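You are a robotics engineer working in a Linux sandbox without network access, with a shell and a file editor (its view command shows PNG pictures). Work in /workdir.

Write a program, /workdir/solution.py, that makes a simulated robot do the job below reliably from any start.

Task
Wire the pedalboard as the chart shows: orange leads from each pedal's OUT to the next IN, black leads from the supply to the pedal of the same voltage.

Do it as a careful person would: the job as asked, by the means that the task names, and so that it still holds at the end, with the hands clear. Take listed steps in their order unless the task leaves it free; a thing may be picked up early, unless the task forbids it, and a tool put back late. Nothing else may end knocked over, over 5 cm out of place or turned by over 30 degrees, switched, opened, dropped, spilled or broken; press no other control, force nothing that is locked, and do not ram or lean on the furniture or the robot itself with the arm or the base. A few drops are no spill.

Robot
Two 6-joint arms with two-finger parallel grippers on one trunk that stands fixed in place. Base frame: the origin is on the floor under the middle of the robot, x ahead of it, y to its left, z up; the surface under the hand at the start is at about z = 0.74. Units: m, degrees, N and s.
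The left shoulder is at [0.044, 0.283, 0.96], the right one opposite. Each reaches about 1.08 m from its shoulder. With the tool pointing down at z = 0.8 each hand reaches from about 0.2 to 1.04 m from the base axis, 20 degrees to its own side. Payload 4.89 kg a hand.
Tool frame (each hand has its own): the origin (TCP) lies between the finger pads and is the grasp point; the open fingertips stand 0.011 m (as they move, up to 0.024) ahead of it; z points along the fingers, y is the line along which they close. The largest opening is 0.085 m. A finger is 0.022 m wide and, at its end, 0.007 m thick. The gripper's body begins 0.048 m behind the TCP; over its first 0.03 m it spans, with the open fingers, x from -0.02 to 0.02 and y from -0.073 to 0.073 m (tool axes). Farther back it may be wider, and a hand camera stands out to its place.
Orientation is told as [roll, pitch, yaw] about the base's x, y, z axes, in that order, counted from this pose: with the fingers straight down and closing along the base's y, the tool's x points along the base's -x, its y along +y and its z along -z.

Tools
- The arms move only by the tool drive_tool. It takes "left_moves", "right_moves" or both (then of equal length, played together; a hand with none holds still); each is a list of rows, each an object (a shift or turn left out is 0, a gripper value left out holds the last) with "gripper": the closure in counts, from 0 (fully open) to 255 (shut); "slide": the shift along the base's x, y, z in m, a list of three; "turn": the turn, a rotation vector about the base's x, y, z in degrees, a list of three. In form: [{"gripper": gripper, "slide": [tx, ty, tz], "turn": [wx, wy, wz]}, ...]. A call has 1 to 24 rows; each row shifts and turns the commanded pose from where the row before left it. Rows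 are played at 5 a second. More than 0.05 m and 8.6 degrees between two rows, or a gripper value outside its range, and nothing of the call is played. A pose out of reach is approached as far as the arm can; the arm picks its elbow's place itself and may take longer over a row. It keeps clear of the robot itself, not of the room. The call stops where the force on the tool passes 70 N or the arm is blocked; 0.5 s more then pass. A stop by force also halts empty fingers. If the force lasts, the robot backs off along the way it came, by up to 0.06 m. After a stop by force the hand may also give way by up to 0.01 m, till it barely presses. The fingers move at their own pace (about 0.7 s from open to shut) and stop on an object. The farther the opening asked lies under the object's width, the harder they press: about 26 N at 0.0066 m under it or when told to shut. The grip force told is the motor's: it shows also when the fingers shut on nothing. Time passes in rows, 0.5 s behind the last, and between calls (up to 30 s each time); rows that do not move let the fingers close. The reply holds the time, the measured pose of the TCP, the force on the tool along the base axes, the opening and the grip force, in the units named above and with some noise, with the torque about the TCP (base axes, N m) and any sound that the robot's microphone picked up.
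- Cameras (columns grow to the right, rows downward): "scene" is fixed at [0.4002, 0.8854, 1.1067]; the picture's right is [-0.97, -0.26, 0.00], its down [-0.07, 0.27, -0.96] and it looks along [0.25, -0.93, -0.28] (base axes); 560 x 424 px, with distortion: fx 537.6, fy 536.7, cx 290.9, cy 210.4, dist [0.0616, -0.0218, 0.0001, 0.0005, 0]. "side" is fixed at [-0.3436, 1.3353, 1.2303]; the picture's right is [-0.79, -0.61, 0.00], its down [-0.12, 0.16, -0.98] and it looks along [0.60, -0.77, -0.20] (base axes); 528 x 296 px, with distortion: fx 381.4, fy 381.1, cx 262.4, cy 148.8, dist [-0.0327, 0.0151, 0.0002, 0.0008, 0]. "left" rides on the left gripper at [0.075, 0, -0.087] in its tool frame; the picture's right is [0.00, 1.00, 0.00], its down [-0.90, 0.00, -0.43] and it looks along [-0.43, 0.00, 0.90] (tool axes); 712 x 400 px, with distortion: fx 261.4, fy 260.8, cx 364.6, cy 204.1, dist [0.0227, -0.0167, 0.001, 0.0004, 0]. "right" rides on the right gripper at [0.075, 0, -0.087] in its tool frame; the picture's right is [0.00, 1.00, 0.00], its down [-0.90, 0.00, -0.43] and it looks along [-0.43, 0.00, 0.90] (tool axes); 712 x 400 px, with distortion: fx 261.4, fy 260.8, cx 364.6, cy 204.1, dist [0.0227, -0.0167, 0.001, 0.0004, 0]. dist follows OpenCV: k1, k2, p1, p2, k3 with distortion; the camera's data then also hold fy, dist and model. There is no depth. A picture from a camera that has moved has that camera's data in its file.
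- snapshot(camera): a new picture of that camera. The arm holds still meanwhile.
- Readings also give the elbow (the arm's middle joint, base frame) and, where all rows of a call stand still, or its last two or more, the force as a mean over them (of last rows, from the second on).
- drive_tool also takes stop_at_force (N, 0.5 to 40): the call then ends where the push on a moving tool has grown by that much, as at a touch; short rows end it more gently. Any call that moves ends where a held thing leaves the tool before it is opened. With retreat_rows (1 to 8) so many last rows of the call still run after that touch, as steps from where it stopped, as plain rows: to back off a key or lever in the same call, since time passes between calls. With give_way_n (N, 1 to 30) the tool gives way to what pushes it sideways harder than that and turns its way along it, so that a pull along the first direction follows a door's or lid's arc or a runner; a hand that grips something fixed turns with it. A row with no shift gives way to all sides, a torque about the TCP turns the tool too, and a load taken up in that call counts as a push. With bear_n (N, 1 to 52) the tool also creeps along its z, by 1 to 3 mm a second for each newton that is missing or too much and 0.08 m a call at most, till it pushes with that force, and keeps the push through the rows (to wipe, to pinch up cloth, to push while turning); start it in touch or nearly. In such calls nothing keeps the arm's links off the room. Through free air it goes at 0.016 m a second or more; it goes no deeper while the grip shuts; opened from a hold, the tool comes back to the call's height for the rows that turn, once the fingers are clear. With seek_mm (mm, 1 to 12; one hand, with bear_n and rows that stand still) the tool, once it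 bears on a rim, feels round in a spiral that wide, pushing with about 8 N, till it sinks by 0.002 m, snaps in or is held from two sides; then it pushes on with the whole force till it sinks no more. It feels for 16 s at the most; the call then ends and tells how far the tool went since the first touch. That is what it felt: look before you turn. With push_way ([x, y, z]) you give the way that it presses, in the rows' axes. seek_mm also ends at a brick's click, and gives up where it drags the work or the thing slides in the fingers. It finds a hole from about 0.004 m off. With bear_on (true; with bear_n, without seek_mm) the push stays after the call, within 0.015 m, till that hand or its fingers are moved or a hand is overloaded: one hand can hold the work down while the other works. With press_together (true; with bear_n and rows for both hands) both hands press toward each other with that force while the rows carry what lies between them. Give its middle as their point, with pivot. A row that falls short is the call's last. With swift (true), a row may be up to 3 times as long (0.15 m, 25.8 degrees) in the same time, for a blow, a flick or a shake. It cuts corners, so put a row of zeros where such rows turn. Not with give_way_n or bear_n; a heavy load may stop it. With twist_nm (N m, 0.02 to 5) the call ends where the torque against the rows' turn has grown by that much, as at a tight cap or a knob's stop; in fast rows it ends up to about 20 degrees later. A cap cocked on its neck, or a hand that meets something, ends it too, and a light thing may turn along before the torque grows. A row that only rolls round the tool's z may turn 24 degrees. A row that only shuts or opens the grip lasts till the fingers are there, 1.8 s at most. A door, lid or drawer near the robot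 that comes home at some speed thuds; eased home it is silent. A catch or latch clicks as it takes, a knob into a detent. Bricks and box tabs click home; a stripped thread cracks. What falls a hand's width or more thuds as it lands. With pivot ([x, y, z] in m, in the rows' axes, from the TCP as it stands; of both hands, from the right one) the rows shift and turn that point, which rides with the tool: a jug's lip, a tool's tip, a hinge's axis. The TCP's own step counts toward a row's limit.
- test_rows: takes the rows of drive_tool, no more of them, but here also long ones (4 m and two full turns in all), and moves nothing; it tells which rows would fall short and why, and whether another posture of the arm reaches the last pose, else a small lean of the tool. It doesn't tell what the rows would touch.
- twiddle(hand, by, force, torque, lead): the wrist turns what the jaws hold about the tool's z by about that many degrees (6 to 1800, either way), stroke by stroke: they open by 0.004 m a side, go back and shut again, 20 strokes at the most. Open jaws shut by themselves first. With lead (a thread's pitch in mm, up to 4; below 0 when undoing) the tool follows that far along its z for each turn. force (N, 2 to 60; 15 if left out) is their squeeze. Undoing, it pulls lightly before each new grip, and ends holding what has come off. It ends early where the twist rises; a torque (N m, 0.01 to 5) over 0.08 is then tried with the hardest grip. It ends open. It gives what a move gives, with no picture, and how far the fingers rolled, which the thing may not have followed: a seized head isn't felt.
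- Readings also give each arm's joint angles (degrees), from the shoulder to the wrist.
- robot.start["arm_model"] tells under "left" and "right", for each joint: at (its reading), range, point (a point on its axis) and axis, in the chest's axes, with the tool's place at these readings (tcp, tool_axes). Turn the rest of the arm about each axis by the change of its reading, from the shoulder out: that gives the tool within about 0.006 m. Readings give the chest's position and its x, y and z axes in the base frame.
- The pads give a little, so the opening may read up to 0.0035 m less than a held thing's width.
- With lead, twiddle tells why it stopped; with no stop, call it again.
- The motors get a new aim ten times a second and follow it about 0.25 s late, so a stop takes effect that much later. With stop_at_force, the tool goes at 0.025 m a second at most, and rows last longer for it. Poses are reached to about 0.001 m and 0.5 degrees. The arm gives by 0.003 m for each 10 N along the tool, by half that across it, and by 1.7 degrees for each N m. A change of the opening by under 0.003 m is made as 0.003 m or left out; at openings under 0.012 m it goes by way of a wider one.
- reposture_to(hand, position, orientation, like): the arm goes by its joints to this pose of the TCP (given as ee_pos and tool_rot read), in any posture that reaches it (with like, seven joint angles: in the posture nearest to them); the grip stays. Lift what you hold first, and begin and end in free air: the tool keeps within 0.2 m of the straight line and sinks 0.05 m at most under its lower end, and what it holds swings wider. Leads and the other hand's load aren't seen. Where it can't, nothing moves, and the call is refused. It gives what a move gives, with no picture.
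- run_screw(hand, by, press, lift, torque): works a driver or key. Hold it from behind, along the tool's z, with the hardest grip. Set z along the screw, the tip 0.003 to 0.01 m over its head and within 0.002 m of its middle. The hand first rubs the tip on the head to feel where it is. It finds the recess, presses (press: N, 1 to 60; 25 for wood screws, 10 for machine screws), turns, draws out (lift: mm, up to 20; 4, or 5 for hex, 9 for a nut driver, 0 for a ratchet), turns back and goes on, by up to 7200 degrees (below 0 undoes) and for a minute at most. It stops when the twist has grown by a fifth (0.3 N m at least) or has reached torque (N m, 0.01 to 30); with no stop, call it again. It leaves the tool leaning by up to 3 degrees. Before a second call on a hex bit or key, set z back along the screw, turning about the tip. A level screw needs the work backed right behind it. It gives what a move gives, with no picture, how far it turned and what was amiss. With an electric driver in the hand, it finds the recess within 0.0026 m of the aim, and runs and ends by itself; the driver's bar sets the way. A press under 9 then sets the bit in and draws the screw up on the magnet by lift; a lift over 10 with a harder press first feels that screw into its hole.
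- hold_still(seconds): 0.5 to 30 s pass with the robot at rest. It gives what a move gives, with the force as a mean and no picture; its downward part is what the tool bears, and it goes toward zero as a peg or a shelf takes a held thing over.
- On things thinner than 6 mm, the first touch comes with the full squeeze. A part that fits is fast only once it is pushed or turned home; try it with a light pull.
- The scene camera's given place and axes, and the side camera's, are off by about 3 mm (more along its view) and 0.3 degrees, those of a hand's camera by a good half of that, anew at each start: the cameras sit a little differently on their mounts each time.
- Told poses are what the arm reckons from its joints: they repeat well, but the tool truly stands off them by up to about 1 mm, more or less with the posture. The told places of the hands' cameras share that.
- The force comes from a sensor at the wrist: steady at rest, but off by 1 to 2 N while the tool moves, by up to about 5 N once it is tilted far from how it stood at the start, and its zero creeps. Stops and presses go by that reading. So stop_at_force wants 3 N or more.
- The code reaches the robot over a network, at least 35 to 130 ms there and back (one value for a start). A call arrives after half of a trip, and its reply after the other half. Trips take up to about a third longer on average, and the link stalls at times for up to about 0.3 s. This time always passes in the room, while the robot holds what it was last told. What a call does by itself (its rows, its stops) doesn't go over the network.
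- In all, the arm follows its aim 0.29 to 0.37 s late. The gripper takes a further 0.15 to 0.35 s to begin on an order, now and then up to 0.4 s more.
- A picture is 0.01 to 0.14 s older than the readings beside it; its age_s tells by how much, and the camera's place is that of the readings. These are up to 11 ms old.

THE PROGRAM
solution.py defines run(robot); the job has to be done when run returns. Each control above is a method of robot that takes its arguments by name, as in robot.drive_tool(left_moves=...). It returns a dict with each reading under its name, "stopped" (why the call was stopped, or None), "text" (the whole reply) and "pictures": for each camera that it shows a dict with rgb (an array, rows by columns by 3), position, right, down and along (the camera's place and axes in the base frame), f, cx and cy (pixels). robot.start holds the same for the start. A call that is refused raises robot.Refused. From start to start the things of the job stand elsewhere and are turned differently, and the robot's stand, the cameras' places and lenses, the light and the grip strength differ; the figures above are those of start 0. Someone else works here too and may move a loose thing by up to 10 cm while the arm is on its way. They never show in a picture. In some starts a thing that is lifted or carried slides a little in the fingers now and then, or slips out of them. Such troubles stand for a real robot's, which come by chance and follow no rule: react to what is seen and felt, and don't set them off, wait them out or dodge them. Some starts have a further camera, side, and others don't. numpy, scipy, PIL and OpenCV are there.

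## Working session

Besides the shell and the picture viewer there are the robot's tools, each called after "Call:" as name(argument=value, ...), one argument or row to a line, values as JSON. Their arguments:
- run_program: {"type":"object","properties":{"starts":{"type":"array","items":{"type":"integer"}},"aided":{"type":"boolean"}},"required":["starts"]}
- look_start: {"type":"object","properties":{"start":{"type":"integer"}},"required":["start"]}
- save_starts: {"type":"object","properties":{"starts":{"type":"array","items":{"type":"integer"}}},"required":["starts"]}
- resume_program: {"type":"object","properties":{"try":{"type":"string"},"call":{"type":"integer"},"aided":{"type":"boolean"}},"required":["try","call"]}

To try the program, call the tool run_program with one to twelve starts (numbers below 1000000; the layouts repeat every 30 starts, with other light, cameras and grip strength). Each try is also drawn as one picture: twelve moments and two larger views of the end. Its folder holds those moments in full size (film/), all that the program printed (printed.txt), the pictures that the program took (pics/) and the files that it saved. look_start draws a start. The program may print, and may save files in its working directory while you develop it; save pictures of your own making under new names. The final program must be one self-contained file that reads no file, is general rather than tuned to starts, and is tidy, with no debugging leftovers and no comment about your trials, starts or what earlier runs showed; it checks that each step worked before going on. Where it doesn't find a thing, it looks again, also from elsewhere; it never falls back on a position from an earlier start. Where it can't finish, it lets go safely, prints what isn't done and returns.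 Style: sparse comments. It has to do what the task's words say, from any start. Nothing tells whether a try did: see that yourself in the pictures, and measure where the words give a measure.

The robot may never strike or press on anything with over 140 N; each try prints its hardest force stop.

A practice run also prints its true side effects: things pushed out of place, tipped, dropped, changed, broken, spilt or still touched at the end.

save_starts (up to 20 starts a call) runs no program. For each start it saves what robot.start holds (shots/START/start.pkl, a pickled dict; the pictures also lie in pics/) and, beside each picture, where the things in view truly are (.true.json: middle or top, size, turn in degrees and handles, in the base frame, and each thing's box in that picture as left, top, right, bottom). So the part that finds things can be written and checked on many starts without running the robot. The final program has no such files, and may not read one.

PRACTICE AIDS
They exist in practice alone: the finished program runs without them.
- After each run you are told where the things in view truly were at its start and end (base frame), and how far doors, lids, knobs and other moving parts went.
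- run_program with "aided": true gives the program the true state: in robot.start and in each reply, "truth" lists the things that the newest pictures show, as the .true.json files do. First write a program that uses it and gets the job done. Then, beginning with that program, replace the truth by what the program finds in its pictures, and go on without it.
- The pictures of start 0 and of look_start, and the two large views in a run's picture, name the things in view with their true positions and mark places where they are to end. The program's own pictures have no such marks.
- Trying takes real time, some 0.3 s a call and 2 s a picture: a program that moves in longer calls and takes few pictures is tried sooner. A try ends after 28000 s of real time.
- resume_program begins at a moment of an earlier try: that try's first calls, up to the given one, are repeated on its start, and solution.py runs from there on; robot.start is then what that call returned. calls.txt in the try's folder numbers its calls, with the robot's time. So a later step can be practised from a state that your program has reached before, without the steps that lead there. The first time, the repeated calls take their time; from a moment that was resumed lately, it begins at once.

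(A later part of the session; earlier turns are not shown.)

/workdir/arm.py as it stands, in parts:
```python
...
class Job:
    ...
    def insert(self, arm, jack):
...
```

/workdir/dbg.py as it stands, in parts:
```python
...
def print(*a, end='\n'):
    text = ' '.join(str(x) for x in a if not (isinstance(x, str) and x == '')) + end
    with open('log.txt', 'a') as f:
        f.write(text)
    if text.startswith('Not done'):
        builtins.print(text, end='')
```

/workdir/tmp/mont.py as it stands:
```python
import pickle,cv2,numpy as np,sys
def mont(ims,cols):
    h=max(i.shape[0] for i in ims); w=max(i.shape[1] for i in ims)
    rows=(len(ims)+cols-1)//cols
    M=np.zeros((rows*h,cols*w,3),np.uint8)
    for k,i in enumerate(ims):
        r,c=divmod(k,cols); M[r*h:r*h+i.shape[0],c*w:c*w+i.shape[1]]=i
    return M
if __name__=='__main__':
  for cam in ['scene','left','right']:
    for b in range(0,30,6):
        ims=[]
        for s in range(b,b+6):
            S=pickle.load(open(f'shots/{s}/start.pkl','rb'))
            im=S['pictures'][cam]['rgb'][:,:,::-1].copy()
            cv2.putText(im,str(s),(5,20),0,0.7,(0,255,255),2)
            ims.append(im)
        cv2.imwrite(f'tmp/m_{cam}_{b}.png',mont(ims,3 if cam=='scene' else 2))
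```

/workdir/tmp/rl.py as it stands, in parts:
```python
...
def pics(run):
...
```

```bash
cd /workdir && sed -n 420,620p arm.py; cat dbg.py; ls runs | tail -30
```

```text
        return np.maximum(0.24 - front * np.minimum(1, 0.29 / distance), 0)

    def stage(self, arm, first, second):
        """Lays what is held where its plug can wait for the second jack."""
        kind, side = arm.held.kind, np.sign(second - first)
        turn, aside, ahead = (0.6 * side, 0.1, 0.13) if kind is PATCH else (self.sideways(arm, side), 0.07, 0.27)
        self.lay(arm, turn, lambda offset, front: (4 * self.waiting_cost(kind, first, second, offset, front)
                                                   + 0.5 * np.hypot(offset - first - side * aside, front - ahead)))

    def sight(self, arm, pose, jack):
        """Looks along the held plug; gives where the jack shows, and the hand's offset and pitch that level the plug."""
        kind, pic = arm.held.kind, arm.look()
        drop = arm.held.level - kind.radius
        forward, _, down = (arm.attitude.as_matrix() * [1, 1, -1]).T
        slide, depth, tilt = read_grip(pic, arm.place, forward, down, kind, drop)
        print(f' grip {slide * 1e3:.1f},{(drop - depth) * 1e3:.1f},{np.degrees(tilt):.1f}', end='')  #dbg
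        if not (-15 < np.degrees(tilt) < 9 and 0.011 < slide + kind.shoulder < 0.026):
            raise Setback('the plug sits askew in the fingers')
        ahead = kind.shoulder + kind.pin + slide * np.cos(tilt) - depth * np.sin(tilt)
        above = slide * np.sin(tilt) + depth * np.cos(tilt)
        spots = np.transpose(dark_spots(pic, pose, jack, 0.014)) - [jack, JACK_HEIGHT]
        spots = spots[np.linalg.norm(spots, axis=1) < 0.006]
        print(' hole', (spots * 1e3).round(1).tolist(), end='')  #dbg
        aside, rise = spots[0] if len(spots) else (0, 0)
        return aside, ahead, above + 0.5 * rise, tilt

    def push_in(self, arm, mouth, inward):
        """Pushes the held plug in by small steps, yielding sideways, till it snaps home or is felt to be blocked."""
        kind = arm.held.kind
        rest = arm.read('ft_force')
        arm.shift((kind.pin + 0.014) * inward, stop_at_force=8)
        log = []  #dbg
        for _ in range(10):
            depth, force = (arm.place - mouth) @ inward, arm.read('ft_force') - rest
            push = -force @ inward
            log.append(f'{depth * 1e3:.0f}:{push:.0f}')  #dbg
            if 'snap' in arm.reply['text']:
                print(' in', log[0], log[-1], 'max', max(int(l.split(':')[1]) for l in log), end='')  #dbg
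                arm.shift(0.001 * inward)
                arm.shift(-0.0002 * np.clip((rest - arm.read('ft_force')) @ inward, 0, 20) * inward)
                print(' F', (arm.read('ft_force') - rest).round(1), 'at', ((arm.place - mouth)[1:] * 1e3 - [inward[1] * depth * 1e3, 0]).round(1), end='')  #dbg
                return True
            most = 17 if kind is POWER else np.interp(depth, (0.002, 0.004, 0.014, 0.017), (-9, 9, 12, 22))
            if push > most or depth > kind.pin + 0.008:
                break
            across = np.clip((force + push * inward) * [0.0001, 0.0001, 0.0002], -0.001, 0.001)
            arm.shift((0.005 if push < 5 and depth > 0.01 else 0.003) * inward + across)
        print(' BLOCKED', *log, 'F', force.round(), end='')  #dbg
        arm.shift(-((arm.place - mouth) @ inward + 0.012) * inward, step=0.005, stop_at_force=25)
        return False

    def insert(self, arm, jack):
        pose = self.pose + arm.board_bias
        inward = heading(pose[2])
        for probe in (0.001, 0.003, -0.001):
            self.lift(arm)
            arm.carry(self.at(jack, 0.1), yaw=pose[2])
            aside, ahead, above, pitch = self.sight(arm, pose, jack)
            arm.carry(at_board(pose, jack + aside, ahead + 0.012))
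            height = JACK_HEIGHT + probe + above
            for _ in range(2):
                if not arm.go(at_board(pose, jack + aside, ahead + 0.009), height, pose[2], pitch, 0.005, stop_at_force=6):
                    raise Setback('something is in the way of the jack')
            if self.push_in(arm, at_board(pose, jack + aside, ahead, height), inward):
                self.filled.add(jack)
                return arm.release()
        raise Setback('the plug would not go in')

    def plug_in(self, grip, jack, other):
        """Takes a plug to its jack or, if it cannot be held fit for that, lays it out better."""
        goal = self.at(jack, 0.03)
        arm = self.pick(grip, goal)
        try:
            if not grip.back and not grip.flip and arm.reaches(goal) and arm.width < 2 * grip.kind.radius + 0.002:
                return self.insert(arm, jack)
        except Setback as setback:
            print(' SETBACK', setback, end='')  #dbg
            if not arm.holding:
                raise
        self.lift(arm)
        self.stage(arm, other, jack)

    def make_way(self, lead, right, left):
        """Moves another lead out from where this orange one will hang; tells whether there was one."""
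        near = [(other, [end]) for other in self.loose(POWER) for end in other.ends if self.on_board(end.place)[1] < 0.245]
        if near and self.moves['park'] < 10:
            self.moves['park'] += 1
            grips = itertools.starmap(self.best_grip, near)
            self.park(min(grips, key=lambda grip: grip.cost // 1 - self.on_board(grip.place)[1]))
            return True
        for other in self.loose(PATCH):
            offset, front = self.on_board(np.array([end.place for end in other.ends]))
            if other is not lead and np.any((offset > right - 0.028) & (offset < left + 0.028) & (front < 0.22)):
                if self.moves['shift'] < 2:
                    self.moves['shift'] += 1
                    print('\nshift', end='')  #dbg
                    self.spread(other, right - 0.14)
                    return True
        return False

    def start_wire(self, kind, right, left):
        """Makes the next move toward having a loose lead's first plug in."""
        leads = self.loose(kind)
        if not leads:
            raise NotFound(f'no loose {kind.name} lead was found')
        lead = leads[-1 if kind is PATCH else self.moves['park'] // 3 % len(leads)]
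        if kind is PATCH and self.make_way(lead, right, left):
            return
        grips = {end: self.body_grip(lead, end) for end in lead.ends}
        awkward = len(grips) < 2 or max(grip.cost for grip in grips.values()) > 2.5
        if kind is POWER and awkward:
            if self.moves['park'] % 3 < 2:
                self.moves['park'] += 1
                return self.park(self.best_grip(lead, lead.ends if len(grips) == 2 else [None]))
            self.moves['park'] += 1
            print('\nblind first', end='')  #dbg
            return self.plug_in(self.best_grip(lead, lead.ends), right, left)
        pinched = self.pinch(lead, lead.ends[0].place) is not None
        if kind is PATCH and (awkward or self.moves['spread'] < 1 + max(lead.crossed(), 3 * pinched)):
            self.moves['spread'] += 1
            print('\nspread', 'crossed' * lead.crossed(), end='')  #dbg
            offset = max(self.on_board(end.place)[0] for end in lead.ends)
            return self.spread(lead, np.clip(offset - 0.02, left, left + 0.17 * (left > 0.15)))

        def cost(choice):
            waiting, first, second = choice
            (offset, front), (other, _) = (self.on_board(end.place) for end in (waiting, lead.other(waiting)))
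            crossing = max((other - offset) * np.sign(second - first), 0)
            return (self.waiting_cost(kind, first, second, offset, front) + 0.5 * crossing * (kind is PATCH),
                    0.01 * grips[waiting].cost + 0.02 * grips[lead.other(waiting)].cost
                    + (0.004 * (first > second) - 0.1 * front) * (kind is POWER))

        choice = min(((end, *order) for end in lead.ends for order in ((right, left), (left, right))),
                     key=lambda choice: sum(cost(choice)))
        waiting, first, second = choice
        if cost(choice)[0] < 0.015 or self.moves['stage'] > 2:
            print(f'\nfirst {first:.3f}', (np.array(self.on_board(waiting.place)) * 100).round(), end='')  #dbg
            return self.plug_in(grips[lead.other(waiting)], first, second)
        self.moves['stage'] += 1
        print('\nstage', end='')  #dbg
        arm = self.pick(grips[waiting], self.at(second, 0.2))
        self.lift(arm)
        self.stage(arm, first, second)

    def finish_wire(self, kind, first, second):
        lead = next(lead for lead in self.leads[kind] if any(end.jack == first for end in lead.ends))
        plug = next((end for end in lead.ends if end.jack is None), None)
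        print(f'\nsecond {second:.3f}', end='')  #dbg
        if plug is None and not self.moves['search']:
            self.moves['search'] += 1
            raise NotFound('the free plug was not seen')
        self.plug_in(self.best_grip(lead, [plug]), second, first)

    def let_go(self):
        for arm in self.arms:
            if arm.holding:
                offset, front = self.on_board(arm.place)
                height = max(arm.place[2] - TABLE, CARRY)
                if front < 0.1:
                    arm.go(arm.place, height, step=0.02, stop_at_force=7)
                    arm.go(self.at(offset, 0.11), height, step=0.02, stop_at_force=7)
                arm.put_down()
            elif arm.held or arm.place[2] < TABLE + HOVER:
                arm.release()

    def missing(self):
        return [name for name, wire in CHART.items() if not self.filled.issuperset(wire[1:])]

    def wire_up(self):
        most = stalled = lost = 0
        while stalled < 24:
            try:
                if self.pose is None:
                    self.measure_board(lost)
                self.survey((0, 0.07, -0.07)[lost % 3])
                if not self.missing():
                    return
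                kind, right, left = CHART[self.missing()[0]]
                if self.filled.isdisjoint((right, left)):
                    self.start_wire(kind, right, left)
                else:
                    self.finish_wire(kind, *((right, left) if right in self.filled else (left, right)))
                lost = 0
            except (Setback, self.robot.Refused) as setback:
                print(' SETBACK', setback, end='')  #dbg
                lost += isinstance(setback, NotFound)
                self.let_go()
            stalled += 1
            if len(self.filled) > most:
                most, stalled = len(self.filled), 0
                self.tried.clear()
                self.moves.clear()


def run(robot):
    job = Job(robot)
    job.wire_up()
    print()  #dbg
    for name in job.missing():
        print('Not done:', name)


import builtins
_LOG = []
def print(*a, end='\n'):
    text = ' '.join(str(x) for x in a if not (isinstance(x, str) and x == '')) + end
    with open('log.txt', 'a') as f:
        f.write(text)
    if text.startswith('Not done'):
        builtins.print(text, end='')
015_start30
015_start31
015_start32
015_start34
015_start35
015_start36
015_start37
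015_start38
015_start39
015_start40
015_start52
015_start59
016_start22
016_start29
016_start4
016_start6
016_start7
016_start9
017_start41
017_start42
017_start44
017_start46
017_start48
017_start50
017_start53
017_start56
017_start64
017_start66
017_start67
017_start69
```

```bash
cd /workdir && for s in 66 64 67 69; do echo == $s; cat runs/017_start$s/log.txt; done
```

```text
== 66
[ 0.7324 -0.0458 -0.0238] [ 0.73   -0.0459 -0.0233] (18, 17) [[0.0009, -0.0008, 0.0003], [-0.0013, -0.0009, -0.0002]]

park l@33,19,106 c0.0 -> [33. 32.]
park l@8,16,101 c0.0 -> [ 8. 32.]
park r@-22,16,121 c0.0 -> [-22.  32.]
park l@35,16,71 c0.0 -> [40. 32.]
park l@9,13,61 c0.0 -> [ 9. 28.]
park r@-20,12,62 c0.0 -> [-16.  32.]
spread l@36,2,96 c0.0 pinch [20.  1.] SETBACK the cable caughtboard [-47.7 -32.7  64.5] 0.62
board [ 1.1  2.1 -3.5] 0.64

park l@18,24,103 c0.0 -> [18. 32.]
park l@47,20,79 c0.0 -> [41. 32.]
park l@17,20,90 c0.0 -> [18. 28.]
park l@48,17,45 c0.0 -> [41. 28.]
spread l@30,3,131 c0.3 pinch [23.  1.]
first 0.137 [28. 12.] l@26,18,0 c0.0 grip -0.5,0.0,0.3 hole [] BLOCKED -5:0 F [-0.  0. -0.] grip -0.4,0.0,0.6 hole [] BLOCKED -4:-0 F [0. 0. 0.] grip -0.4,0.0,0.3 hole [] BLOCKED -3:-0 F [ 0.  0. -1.] SETBACK the plug would not go in -> [ 8. 13.]board [ 2.9  1.3 -2.7] 0.66

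first 0.137 [26.  9.] l@8,13,-18 c0.0 grip -0.4,0.4,-2.0 hole [] BLOCKED -6:0 F [-0.  0. -1.] grip 0.1,0.0,-1.7 hole [] BLOCKED -3:-0 F [0. 0. 0.] grip -0.3,0.4,-2.0 hole [] BLOCKED -3:-0 F [ 0.  0. -0.] SETBACK the plug would not go in -> [ 8. 13.]board [ 2.3  1.2 -2.7] 0.7

first 0.181 [ 8. 13.] l@25,8,107 c0.0 grip -0.5,-0.2,0.0 hole [[-0.0, 6.0]] BLOCKED -5:0 F [-0.  0. -1.] grip -1.0,0.4,-2.3 hole [[0.8, -1.6]] in 16:-2 26:9 max 12 F [-4.7 -1.3 -1.4] at [-0.8 -0.7]board [-4.2 -0.  -3.2] 0.97

second 0.137 l@11,12,-56 c0.0 grip 0.8,0.2,-1.1 hole [[-0.0, -0.4]] BLOCKED 1:1 F [-1. -1. -0.] grip 0.6,0.2,-1.1 hole [[-0.0, -0.4]] in 18:1 28:10 max 16 F [-4.8 -0.3 -2. ] at [-1.  -1.7]
spread crossed r@-4,6,67 c1.2 cable0.08 w3.6
first -0.075 [ 9. 10.] r@3,6,17 c0.3 grip -0.6,0.4,1.4 hole [[-0.4, -0.4]] in 14:-4 31:11 max 17 F [-3.2 -0.5 -1.2] at [-1.1 -0.3]
second 0.075 r@6,11,68 c0.0 grip -1.0,2.2,-7.7 hole [[-0.8, -0.4]] in 19:-2 30:9 max 12 F [-5.1 -1.5 -1.6] at [-0.2 -0.4]
spread r@-22,7,70 c1.2 cable0.06 w3.6
first -0.206 [-14.  11.] r@-21,13,-9 c0.0 grip -0.7,0.4,0.3 hole [[-0.4, 0.4]] in 20:-1 30:10 max 13 F [-3.6 -0.7 -2.1] at [-0.5 -0.9]
second -0.137 r@-14,11,44 c1.1 cable0.05 w3.2 -> [-14.  17.]
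second -0.137 r@-9,15,85 c0.0 grip -1.2,0.4,1.1 hole [[-0.4, -0.0]] in 19:-3 33:15 max 18 F [-6.1 -2.4 -0.7] at [-0.8 -0.5]board [ 1.6 -0.2  1.5] 0.98

first -0.106 [-7. 33.] r@-7,30,80 c0.0 grip 1.8,0.2,0.9 hole [[-0.8, -0.0]] in 0:0 10:11 max 11 F [-5.9 -0.8 -0.7] at [-0.1 -0.6]
second 0.000 r@-6,33,149 c0.0 grip 1.2,0.0,0.3 hole [] in 1:0 10:8 max 11 F [-6.5 -3.5 -0.1] at [-1.  -0.4]
park r@-0,8,32 c1.2 cable0.05 w1.1 SETBACK the cable caughtUNSEATED 0.0

second 0.000 SETBACK the free plug was not seen
second 0.000 r@-0,9,38 c1.2 cable0.06 w1.4 -> [-10.  29.]
second 0.000 r@-6,27,78 c0.0 grip 1.8,0.0,0.3 hole [] in 3:-2 10:9 max 12 F [-4.4 -1.2 -1. ] at [-1.  -0.8]
park r@-11,8,14 c1.2 cable0.05 w1.1 SETBACK the cable caught
first -0.031 [17. 33.] r@17,29,105 c0.0 grip 2.0,0.8,2.3 hole [] in 1:0 10:7 max 12 F [-6.5 -3.  -0.2] at [-0.6 -0.6]
second 0.106 r@-11,8,16 c1.2 cable0.05 w1.4 SETBACK the cable caughtUNSEATED -0.106

second -0.106 r@-3,8,4 c1.3 cable0.10 w1.1 SETBACK the cable caught
second -0.106 r@-10,15,-18 c1.2 cable0.06 w2.9 -> [-1. 29.] taut
second -0.106 l@-1,12,-156 c1.3 cable0.09 w3.2 -> [-15.  28.] taut SETBACK the pedalboard was lost from sight SETBACK the pedalboard was lost from sight SETBACK the pedalboard was lost from sight SETBACK the pedalboard was lost from sight SETBACK the pedalboard was lost from sightboard [ 1.2  1.4 -1. ] 0.58
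UNSEATED 0.137
UNSEATED 0.181
UNSEATED -0.206
UNSEATED -0.031
 SETBACK no loose orange lead was foundboard [ 1.7 -0.  -0.8] 0.59

park r@2,18,-8 c1.2 cable0.06 z221 w0.0 -> [-14.  29.] SETBACK the pedalboard was lost from sight SETBACK the pedalboard was lost from sight SETBACK the pedalboard was lost from sight SETBACK the pedalboard was lost from sight SETBACK the pedalboard was lost from sight SETBACK the pedalboard was lost from sightboard [-1.6 -0.4  0.1] 0.51
 SETBACK no loose orange lead was foundboard [ 1.4  0.6 -4.2] 0.52

park SETBACK the lead is no longer there SETBACK the pedalboard was lost from sight SETBACK the pedalboard was lost from sight SETBACK the pedalboard was lost from sight SETBACK the pedalboard was lost from sight SETBACK the pedalboard was lost from sight
Not done: FUZZ OUT to CHORUS IN
Not done: ECHO OUT to AMP IN
Not done: SUPPLY to ECHO
Not done: SUPPLY to CHORUS
Not done: SUPPLY to FUZZ
== 64
[ 0.6921 -0.0279 -0.0382] [ 0.6933 -0.0273 -0.0345] (19, 17) [[0.0002, -0.0018, -0.0037], [0.0001, -0.0008, -0.002]]

park r@-12,21,103 c0.0 -> [-12.  32.]
park l@9,21,69 c0.0 -> [10. 32.]
park l@8,17,55 c0.0 -> [ 8. 28.]
park l@41,17,91 c0.0 -> [41. 32.]
park l@41,13,58 c0.0 -> [41. 28.]
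spread l@37,3,118 c0.0 pinch [26. -7.]board [ 5.   2.2 -1.5] 0.74

first 0.137 [34. 12.] l@24,15,-26 c0.0 grip -1.4,-0.2,0.0 hole [[1.2, 5.2]] BLOCKED 10:0 11:5 17:2 20:10 24:8 24:14 25:20 29:17 32:18 35:17 F [-17.   5.  -0.] grip -2.4,0.4,-2.9 hole [] BLOCKED 12:1 12:14 F [-14.   1.   3.] grip -2.1,0.0,-0.9 hole [] BLOCKED 13:0 13:17 F [-17.   3.   3.] SETBACK the plug would not go in -> [ 7. 14.]board [ 5.6  1.4 -6.6] 0.84

spread crossed l@28,10,38 c0.0board [ 2.3  0.8 -4.6] 0.99

first 0.137 [26. 12.] l@15,21,-59 c0.0 grip -0.4,0.0,0.3 hole [[-0.4, -1.2]] in 19:-2 29:8 max 13 F [-5.5  1.5 -0.8] at [ 1.2 -0.1]
second 0.181 l@25,11,39 c0.0 grip -0.9,2.0,-7.2 hole [[-0.8, -1.2]] in 18:-2 28:9 max 11 F [-4.5  2.  -2. ] at [ 1.3 -0.4]
spread l@7,11,107 c0.0
first -0.075 [ 7. 10.] r@-2,16,-45 c0.0 grip -0.5,-0.2,0.0 hole [[-0.4, -0.4]] in 19:-2 29:9 max 12 F [-6.2  0.  -1.2] at [ 0.1 -0.7]
second 0.075 l@6,10,43 c0.0 grip -0.0,0.0,0.9 hole [[-0.4, -1.2]] in 13:-3 30:11 max 17 F [-6.4  0.2  0. ] at [1.4 0. ]
spread r@-24,9,101 c0.0
first -0.137 [-26.  21.] r@-14,11,-15 c0.0 grip -0.2,0.0,0.0 hole [[-0.4, -0.0]] in 19:-3 29:9 max 13 F [-2.9  1.6 -1.7] at [ 0.3 -0.7]
second -0.206 r@-26,20,-95 c0.0 grip -0.6,0.0,0.3 hole [[-0.8, -0.4]] in 19:-1 29:10 max 17 F [-4.   1.5 -2.3] at [-0.1 -0.6]
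first -0.106 [-14.  33.] r@-14,27,70 c0.0 grip 3.0,-0.2,-0.6 hole [[-0.4, -0.4]] in 4:-1 10:7 max 11 F [-4.5  1.6 -1.4] at [ 0.3 -0.9]
second 0.000 r@-12,30,173 c0.0 grip 2.4,0.0,-0.9 hole [] in 0:1 10:6 max 10 F [-3.8 -0.1 -1.8] at [-0.1 -1.2]
first -0.031 [ 8. 34.] l@6,30,76 c0.0 grip 3.3,0.0,0.3 hole [] in -0:0 10:7 max 11 F [-4.9  1.1 -1.6] at [ 0.8 -0.9]
second 0.106 r@8,33,131 c0.0 grip 2.8,0.0,-0.6 hole [[-0.4, -0.4]] in 3:-1 9:7 max 11 F [-3.9  0.8 -2.4] at [ 0.1 -1.2]
first 0.212 [39. 36.] l@39,31,86 c0.0 grip 1.9,0.0,0.0 hole [[-0.4, -1.2]] in -1:0 8:8 max 11 F [-4.   1.9 -1.9] at [ 1.3 -0.2]
second 0.031 l@37,32,137 c0.0 grip 1.1,0.2,0.3 hole [] in 1:0 9:8 max 12 F [-7.2  2.9 -1.5] at [ 0.8 -1. ]
== 67
[ 0.6264 -0.0067  0.017 ] [ 0.6268 -0.006   0.0156] (19, 16) [[-0.0001, 0.0003, -0.0011], [-0.0004, 0.0004, 0.0007]]

park r@-9,23,104 c0.0 -> [-9. 32.]
park l@26,20,119 c0.0 -> [26. 32.]
park l@12,20,131 c0.3 -> [12. 32.]
park r@-8,19,81 c0.0 -> [-8. 28.]
park l@28,17,62 c0.0 -> [32. 32.]
park l@15,17,79 c0.0 -> [11. 28.]
shift l@11,8,80 c0.0
spread l@36,-3,96 c0.0 pinch [26. -7.]board [ 4.6  2.6 -1.2] 0.74

first 0.137 [32. 12.] l@25,16,-20 c0.0 grip -0.5,0.2,0.3 hole [[1.2, 5.6]] BLOCKED 10:2 11:5 14:4 19:6 20:10 24:8 25:12 26:20 31:14 32:19 F [-19.   4.  -1.] grip -1.0,0.4,-2.0 hole [] BLOCKED 12:0 13:14 F [-14.   1.   1.] grip -1.0,0.4,-2.0 hole [] BLOCKED 12:1 13:13 F [-13.   0.   4.] SETBACK the plug would not go in -> [ 8. 13.]board [ 4.8  1.5 -6.9] 0.83

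first 0.137 [25. 11.] l@6,12,-44 c0.0 grip -1.3,0.0,0.3 hole [[1.2, 2.0]] BLOCKED 10:-2 12:1 15:5 19:5 22:13 23:18 26:16 28:18 32:18 35:18 F [-18.   4.   3.] grip -1.8,0.4,-2.0 hole [[1.6, 3.2]] BLOCKED 5:1 5:10 F [-10.  -0.   3.] grip -1.7,0.4,-2.3 hole [[1.6, 3.2]] in 18:-3 37:11 max 19 F [-5.4  0.1 -2.3] at [ 1.2 -0.3]board [ 4.8  1.9 -6.4] 0.97

second 0.181 l@22,12,33 c0.0 grip -1.3,2.0,-7.4 hole [[-0.0, -1.2]] BLOCKED 1:-0 F [ 0.  1. -1.] grip -1.3,2.2,-7.7 hole [[-0.0, -1.2]] BLOCKED 2:1 F [-1. -0. -0.] grip -1.6,2.4,-8.9 hole [[-0.0, -1.2]] BLOCKED 1:0 F [-0.  0.  0.] SETBACK the plug would not go in -> [24. 13.]
second 0.181 l@24,13,39 c0.0 grip -0.8,1.8,-6.6 hole [[0.4, -1.2]] in 13:-2 30:10 max 15 F [-6.6  0.6 -1.6] at [ 1.1 -0.3]
spread l@-7,13,-3 c0.0
spread crossed l@1,15,-68 c0.0
stage l@18,21,79 c0.0 -> [ 2. 13.]
first -0.075 [ 6. 11.] r@2,11,13 c0.3 grip 0.0,0.0,0.3 hole [[-0.0, -0.4]] in 19:-1 31:12 max 18 F [-5.7 -0.2  0.8] at [ 0.8 -0.4]
second 0.075 l@5,9,55 c0.0 grip -0.2,0.0,0.3 hole [[0.4, -1.2]] in 18:-1 28:9 max 17 F [-6.9  1.2  0.6] at [0.7 0.2]
spread r@-16,9,84 c0.0
first -0.137 [-24.  18.] r@-14,11,-14 c0.0 grip -0.8,0.2,0.6 hole [[-0.0, -0.4]] in 19:-2 31:13 max 13 F [-6.1  2.3 -1.3] at [ 0.7 -0.5]
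second -0.206 r@-26,17,-78 c0.0 grip -0.6,0.2,1.1 hole [[-0.4, -0.0]] BLOCKED 19:-2 19:14 22:15 25:16 29:11 31:15 34:14 37:13 39:16 F [-16.  -3.   3.] grip -1.0,0.4,-0.6 hole [[-1.2, 4.0]] BLOCKED 5:1 6:10 F [-10.  -2.   3.] grip -0.7,0.2,-0.3 hole [[-1.2, 4.0]] in 25:-1 36:13 max 13 F [-7.7  0.4 -0.5] at [ 0.6 -0.4]board [ 3.1 -1.7  3.4] 0.98

first -0.106 [-10.  34.] r@-10,29,96 c0.3 grip 3.4,0.0,0.0 hole [[-0.0, -0.4]] in 3:-2 10:7 max 10 F [-4.3  0.2  0.5] at [ 0.7 -0.8]
second 0.000 r@-10,33,145 c0.0 grip 2.8,0.0,0.3 hole [] in -0:0 9:6 max 10 F [-3.4  1.6 -3.4] at [ 0.7 -1.1]
first -0.031 [10. 35.] l@10,31,98 c0.3 grip 3.3,-0.2,-0.3 hole [] in -1:0 9:7 max 11 F [-4.1  1.8 -1.2] at [ 1.  -0.7]
second 0.106 r@10,34,147 c0.3 grip 3.5,0.0,0.3 hole [[-0.4, -0.4]] in 4:-0 9:7 max 12 F [-6.7  1.6  0.7] at [ 0.8 -0.5]
park l@28,37,81 c0.3 z46 w0.0 SETBACK the fingers missed the plug
park l@28,37,82 c1.0 z48 w0.0 SETBACK the fingers missed the plug
blind first l@26,34,100 c1.1 cable0.04 w2.3 -> [10. 26.]
first 0.031 [26. 37.] l@14,26,99 c0.0 grip 2.7,0.0,0.3 hole [] in -0:0 9:6 max 11 F [-4.   1.7 -1.5] at [ 1.1 -0.8]
second 0.212 l@22,32,139 c0.0 grip 0.9,0.0,0.6 hole [[-0.0, -0.4]] in 3:1 10:9 max 11 F [-4.5  1.5 -1.1] at [ 1.  -0.9]
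== 69
[ 0.6869 -0.119   0.0261] [ 0.6879 -0.1187  0.0255] (19, 16) [[0.0005, -0.0007, -0.0028], [0.0004, -0.0004, 0.0005]]

park r@-2,24,85 c0.0 -> [-2. 32.]
park l@29,22,97 c0.0 -> [29. 32.]
park l@29,18,56 c0.0 -> [30. 28.]
park l@15,16,118 c0.0 -> [14. 32.]
park l@17,13,74 c0.0 -> [21. 30.]
spread l@36,-2,60 c0.0 pinch [24.  1.] SETBACK the cable caught
spread crossed l@26,10,56 c0.3 z10 w0.0 SETBACK the fingers missed the plug
spread l@29,10,64 c0.3
first 0.137 [27. 11.] l@25,21,-12 c0.3 grip -0.2,0.4,0.9 hole [[-0.4, -0.8]] in 19:-2 29:9 max 11 F [-6.4  1.1  0. ] at [1.1 0. ]
second 0.181 l@30,9,7 c0.0 grip -0.0,1.4,-5.7 hole [[-0.4, -0.8]] in 15:-6 32:13 max 16 F [-7.1  0.1 -1.3] at [ 0.9 -1.3]
spread r@10,8,91 c0.3
first -0.075 [ 8. 11.] r@-1,15,-32 c0.0 grip -0.9,0.0,0.3 hole [[-0.4, -0.4]] BLOCKED 2:0 F [-0.  0. -1.] grip -0.6,0.0,0.3 hole [[-0.8, -0.4]] in 10:-2 31:11 max 19 F [-4.2  1.2 -2.3] at [ 1.  -2.8]
second 0.075 r@6,10,50 c0.0 grip 0.5,-0.2,0.3 hole [[-0.8, -1.2]] in 18:-2 28:9 max 18 F [-4.7  1.6 -1.9] at [ 1.1 -0.1]
spread r@-14,10,104 c0.0
first -0.206 [-13.  10.] r@-23,16,-38 c0.0 grip -0.1,0.0,0.3 hole [[-0.4, -0.0]] in 19:-1 30:10 max 13 F [-4.7  0.  -2.3] at [ 0.9 -0.6]
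second -0.137 r@-12,7,33 c0.0 grip 2.0,0.6,2.3 hole [[-0.4, -0.8]] in 20:-1 29:9 max 14 F [-2.6  0.5 -2. ] at [ 0.9 -0.3]
first -0.106 [-1. 32.] r@-1,28,83 c0.3 grip 2.9,0.0,-0.9 hole [[-0.4, -0.4]] in 5:0 10:10 max 12 F [-6.4 -0.6 -0.9] at [ 0.3 -0.7]
second 0.000 r@-3,27,153 c0.0 grip 2.8,0.0,-1.1 hole [] in 3:-2 9:6 max 11 F [-3.2 -0.2 -2.5] at [ 0.4 -0.9]
first -0.031 [18. 36.] r@21,30,92 c0.0 grip 5.3,0.0,0.0 hole [] in 3:-1 10:7 max 11 F [-3.6  1.3 -1.7] at [ 0.5 -0.8]
second 0.106 r@14,31,151 c0.0 grip 3.5,0.0,-0.3 hole [[-0.8, -0.8]] in 4:-0 9:6 max 11 F [-2.8  1.3 -0.5] at [ 1.  -1.1]
first 0.212 [29. 32.] l@30,28,82 c0.0 grip 2.4,0.0,0.3 hole [[-0.4, -0.8]] in -1:1 9:7 max 11 F [-3.5  1.6 -1.9] at [ 0.9 -0.3]
second 0.031 r@29,31,139 c0.0 grip 4.2,0.0,-0.9 hole [] in 4:-0 9:7 max 10 F [-3.6 -0.5 -2.5] at [ 0.3 -0.7]
```

```bash
cd /workdir && cat tmp/seq.py tmp/seq2.py tmp/rl.py; ls runs/017_start64 runs/017_start64/film; ls runs/017_start64/pics | head -80; cat exp4.py
```

```text
import sys
sys.path.insert(0,'/workdir/tmp')
from fin import *
run=sys.argv[1]; cols=int(sys.argv[2]); sc=float(sys.argv[3]); idx=eval(sys.argv[4]) if len(sys.argv)>4 else None
pose,sv,P=surveys(run)
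print(len(sv),pose)
def draw2(pose,s,tag,sc):
    hid=[box_corners(pose,(-0.2,0.2),(-0.1,-0.3),(0,0.001))]
    v=TableView(s,(pose[0]-0.5,pose[1]-0.5),(pose[0]+0.06,pose[1]+0.55),hid)
    im=(255*(np.clip(v.rgb,0,255)/255)**0.7).astype('u1')[::-1,::-1,::-1].copy()
    if sc!=1: im=cv2.resize(im,None,fx=sc,fy=sc,interpolation=cv2.INTER_AREA)
    cv2.putText(im,tag,(5,18),0,0.6,(0,255,255),2); return im
idx=list(idx) if idx is not None else range(len(sv))
cv2.imwrite('/workdir/tmp/a.png',mont([draw2(pose,sv[i],str(i),sc) for i in idx],cols))
import sys
sys.path.insert(0,'/workdir/tmp')
from fin import *
# run cols scale idx  o0 o1 f0 f1
run=sys.argv[1]; cols=int(sys.argv[2]); sc=float(sys.argv[3]); idx=eval(sys.argv[4]); o0,o1,f0,f1=map(float,sys.argv[5:9])
pose,sv,P=surveys(run)
print(len(sv),pose)
def draw2(pose,s,tag,sc):
    hid=[box_corners(pose,(-0.2,0.2),(-0.1,-0.3),(0,0.001))]
    v=TableView(s,(pose[0]-f1,pose[1]+o0),(pose[0]-f0,pose[1]+o1),hid)
    im=(255*(np.clip(v.rgb,0,255)/255)**0.7).astype('u1')[::-1,::-1,::-1].copy()
    if sc!=1: im=cv2.resize(im,None,fx=sc,fy=sc,interpolation=cv2.INTER_AREA if sc<1 else cv2.INTER_CUBIC)
    cv2.putText(im,tag,(5,18),0,0.6,(0,255,255),2); return im
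cv2.imwrite('/workdir/tmp/a.png',mont([draw2(pose,sv[i],str(i),sc) for i in idx if i<len(sv)],cols))
import sys,glob,json,cv2,numpy as np,pickle,time
sys.path.insert(0,'/workdir')
from mont import mont
np.set_printoptions(suppress=True,linewidth=200)
def pics(run):
    out={}
    for f in sorted(glob.glob(f"/workdir/runs/{run}/pics/*.png"),key=lambda f:(int(f.split("/")[-1].split("_")[0]),f)):
        try: p=json.load(open(f[:-4]+'.json'))
        except Exception: continue
        p={k:(np.array(v) if isinstance(v,list) else v) for k,v in p.items()}
        p['rgb']=cv2.imread(f)[...,::-1].copy(); out[f.split('/')[-1][:-4]]=p
    return out
runs/017_start64:
calls.txt
film
film.png
log.txt
pics
printed.txt
solution.py

runs/017_start64/film:
00_0s.png
01_35s.png
02_79s.png
03_119s.png
04_179s.png
05_259s.png
06_400s.png
07_554s.png
08_727s.png
09_853s.png
10_998s.png
11_1129s.png
000_left.json
000_left.png
000_right.json
000_right.png
000_scene.json
000_scene.png
000_side.json
000_side.png
002_left.json
002_left.png
003_right.json
003_right.png
005_left.json
005_left.png
006_right.json
006_right.png
009_left.json
009_left.png
010_right.json
010_right.png
012_right.json
012_right.png
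014_right.json
014_right.png
017_left.json
017_left.png
018_right.json
018_right.png
020_left.json
020_left.png
023_left.json
023_left.png
024_right.json
024_right.png
026_left.json
026_left.png
027_right.json
027_right.png
031_right.json
031_right.png
046_left.json
046_left.png
047_right.json
047_right.png
050_left.json
050_left.png
051_right.json
051_right.png
055_left.json
055_left.png
069_left.json
069_left.png
070_right.json
070_right.png
073_left.json
073_left.png
074_right.json
074_right.png
078_left.json
078_left.png
092_left.json
092_left.png
093_right.json
093_right.png
095_left.json
095_left.png
096_right.json
096_right.png
100_left.json
100_left.png
114_left.json
114_left.png
115_right.json
115_right.png
117_left.json
117_left.png
118_right.json
118_right.png
122_left.json
122_left.png


def run(robot):
    job = Job(robot)
    job.measure_board(0)
    job.survey()
    start = job.pose.copy()
    def under(lead):
        o, f = job.on_board(lead.cable)
        return int(((abs(o - 0.006) < 0.256) & (f < 0.009)).sum())
    print([under(l) for l in job.leads[PATCH]], end=' ')
    lead = max(job.leads[PATCH], key=under)
    grip = job.best_grip(lead, lead.ends, lambda grip: -5 * job.on_board(grip.place)[1])
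    arm = job.pick(grip, grip.place)
    arm.carry(arm.place, 0.05)
    way = heading(job.pose[2] + np.radians(90 + 25))
    rest = arm.read('ft_force')
    log = []
    for i in range(20):
        arm.drive([{'slide': (way * 0.005).tolist()}] * 2)
        f = np.linalg.norm(arm.read('ft_force') - rest)
        log.append(f'{f:.0f}')
        if f > 26 or job.on_board(arm.place)[0] > 0.53 or not arm.holding:
            break
    print(' F', *log, f'w{arm.width*1e3:.1f}', end=' ')
    arm.carry(arm.place - way * 0.02)
    arm.put_down()
    job.survey()
    print(((job.pose - start) * [1e3, 1e3, 57]).round(1), [under(l) for l in job.leads[PATCH]])
```

```bash
cd /workdir && sed -n 1,140p runs/017_start64/calls.txt | cut -c1-170
```

```text
1 2.0 s drive_tool
2 2.1 s snapshot
3 2.2 s snapshot
4 4.7 s drive_tool
5 4.8 s snapshot
6 4.9 s snapshot
7 6.1 s drive_tool
8 6.2 s snapshot
9 6.3 s snapshot
10 7.6 s drive_tool
11 7.7 s snapshot
12 10.3 s drive_tool
13 10.4 s snapshot
14 12.0 s drive_tool
15 12.1 s snapshot
16 12.2 s snapshot
17 13.9 s drive_tool
18 14.0 s snapshot
19 17.2 s drive_tool
20 17.3 s snapshot
21 17.4 s snapshot
22 19.7 s drive_tool
23 19.8 s snapshot
24 19.9 s snapshot
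25 24.4 s drive_tool
26 27.9 s drive_tool
27 28.1 s snapshot
28 29.5 s drive_tool
29 31.7 s drive_tool
30 33.3 s drive_tool
31 35.1 s drive_tool
32 38.1 s drive_tool
33 43.4 s drive_tool
34 46.4 s drive_tool
35 48.0 s drive_tool
36 49.6 s drive_tool
37 53.2 s drive_tool
38 53.3 s snapshot
39 53.4 s snapshot
40 55.8 s drive_tool
41 55.9 s snapshot
42 56.0 s snapshot
43 60.4 s drive_tool
44 63.2 s drive_tool
45 63.3 s snapshot
46 64.8 s drive_tool
47 67.0 s drive_tool
48 68.6 s drive_tool
49 70.2 s drive_tool
50 73.2 s drive_tool
51 78.6 s drive_tool
52 81.8 s drive_tool
53 83.4 s drive_tool
54 85.0 s drive_tool
55 88.0 s drive_tool
56 88.1 s snapshot
57 88.3 s snapshot
58 90.6 s drive_tool
59 90.7 s snapshot
60 90.8 s snapshot
61 95.2 s drive_tool
62 97.6 s drive_tool
63 97.7 s snapshot
64 99.1 s drive_tool
65 101.3 s drive_tool
66 102.9 s drive_tool
67 104.7 s drive_tool
68 107.7 s drive_tool
69 113.0 s drive_tool
70 116.0 s drive_tool
71 117.6 s drive_tool
72 119.2 s drive_tool
73 122.2 s drive_tool
74 122.3 s snapshot
75 122.4 s snapshot
76 124.7 s drive_tool
77 124.8 s snapshot
78 125.0 s snapshot
79 129.2 s drive_tool
80 132.6 s drive_tool
81 132.7 s snapshot
82 134.2 s drive_tool
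83 136.4 s drive_tool
84 138.1 s drive_tool
85 139.6 s drive_tool
86 142.7 s drive_tool
87 149.8 s drive_tool
88 153.0 s drive_tool
89 154.6 s drive_tool
90 156.2 s drive_tool
91 159.6 s drive_tool
92 159.7 s snapshot
93 159.8 s snapshot
94 162.2 s drive_tool
95 162.3 s snapshot
96 162.4 s snapshot
97 166.6 s drive_tool
98 169.2 s drive_tool
99 169.3 s snapshot
100 170.8 s drive_tool
101 173.0 s drive_tool
102 174.8 s drive_tool
103 176.4 s drive_tool
104 179.4 s drive_tool
105 186.3 s drive_tool
106 189.3 s drive_tool
107 190.9 s drive_tool
108 192.5 s drive_tool
109 196.4 s drive_tool
110 196.5 s snapshot
111 196.7 s snapshot
112 199.9 s drive_tool
113 200.0 s snapshot
114 200.1 s snapshot
115 204.7 s drive_tool
116 208.6 s drive_tool
117 208.7 s snapshot
118 210.2 s drive_tool
119 212.4 s drive_tool
120 213.9 s drive_tool
121 215.8 s drive_tool
122 222.4 s drive_tool
123 230.9 s drive_tool
124 240.9 s drive_tool
125 245.1 s drive_tool
126 248.3 s drive_tool
127 252.5 s drive_tool
128 255.7 s drive_tool
129 257.3 s drive_tool
130 258.9 s drive_tool
131 261.9 s drive_tool
132 262.0 s snapshot
133 262.1 s snapshot
134 264.5 s drive_tool
135 264.6 s snapshot
136 264.7 s snapshot
137 269.1 s drive_tool
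138 271.0 s drive_tool
139 271.1 s snapshot
140 272.6 s drive_tool
```

```bash
cd /workdir && cat tmp/fin.py; python3 - <<'E'
import sys
sys.path.insert(0,'/workdir/tmp')
from rl import *
P=pics('017_start64')
ks=[k for k in P if 130<int(k.split('_')[0])<185]
print(ks)
E
python3 tmp/seq2.py 017_start64 4 1.1 "[0,5,6,7]" 0.1 0.5 -0.16 0.25
```

```text
import sys,glob
sys.path.insert(0,'/workdir/tmp')
from rl import *
from vis import *
def surveys(run):
    P=pics(run)
    pose=find_board([P['000_left'],P['000_right']])[1]
    ks=[k for k in P if not k.startswith('000') and ('left' in k or 'right' in k)]
    hi=lambda k: abs(P[k]['position'][2]-(0.74+0.29+0.087))<0.005
    sv=[];i=0
    while i+3<len(ks):
        if all(hi(k) for k in ks[i:i+4]) and 'left' in ks[i] and 'right' in ks[i+1]: sv.append([P[k] for k in ks[i:i+4]]); i+=4
        else: i+=1
    return pose,sv,P
def draw(pose,s,lo=-0.45,hi=0.48,tag='',sc=1,back=0.04):
    hid=[box_corners(pose,(-0.2,0.2),(-0.1,-0.3),(0,0.001))]
    v=TableView(s,(pose[0]-0.42,pose[1]+lo),(pose[0]+back,pose[1]+hi),hid)
    im=(255*(np.clip(v.rgb,0,255)/255)**0.7).astype('u1')[::-1,::-1,::-1].copy()
    if sc!=1: im=cv2.resize(im,None,fx=sc,fy=sc,interpolation=cv2.INTER_AREA)
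    cv2.putText(im,tag,(5,im.shape[0]-8),0,0.6,(0,255,255),2); return im
if __name__=='__main__':
    ims=[]
    for d in sorted(glob.glob(f'/workdir/runs/{sys.argv[1]}*')):
        run=d.split('/')[-1]; pose,sv,P=surveys(run)
        ims.append(draw(pose,sv[-1],tag=run,sc=float(sys.argv[3])))
    cv2.imwrite('/workdir/tmp/a.png',mont(ims,int(sys.argv[2])))
['135_left', '136_right', '139_left', '140_right', '143_left', '162_left', '163_right', '165_left', '166_right', '169_left', '177_left']
23 [ 0.69203046 -0.02425503 -0.03490659]
```

View /workdir/tmp/a.png

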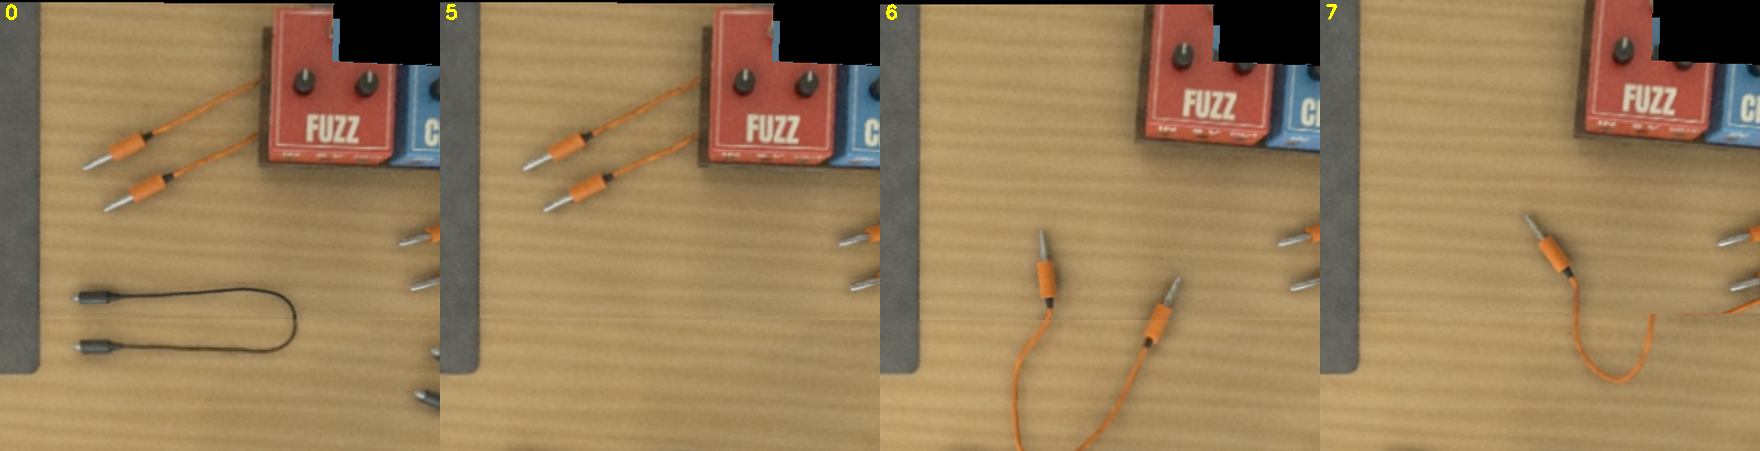

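```bash
cd /workdir && python3 tmp/seq2.py 017_start66 4 1.0 "[0,6,7,8,12,13,14,15]" 0.05 0.52 -0.16 0.25; sed -n 128,156p runs/017_start66/calls.txt | cut -c1-170
```

```text
35 [ 0.72000762 -0.04512738 -0.01745329]
128 239.6 s drive_tool
129 239.7 s snapshot
130 239.8 s snapshot
131 244.0 s drive_tool
132 247.3 s drive_tool
133 247.4 s snapshot
134 248.7 s drive_tool
135 250.8 s drive_tool
136 252.5 s drive_tool
137 254.0 s drive_tool
138 261.1 s drive_tool
139 269.4 s drive_tool
140 277.6 s drive_tool
141 283.1 s drive_tool
142 288.6 s drive_tool
143 291.0 s drive_tool
144 292.9 s drive_tool
145 294.4 s drive_tool
146 297.9 s drive_tool
147 297.9 s snapshot
148 298.1 s snapshot
149 300.3 s drive_tool
150 300.4 s snapshot
151 300.5 s snapshot
152 303.5 s drive_tool
153 303.6 s snapshot
154 303.7 s snapshot
155 307.5 s drive_tool
156 311.0 s drive_tool
```

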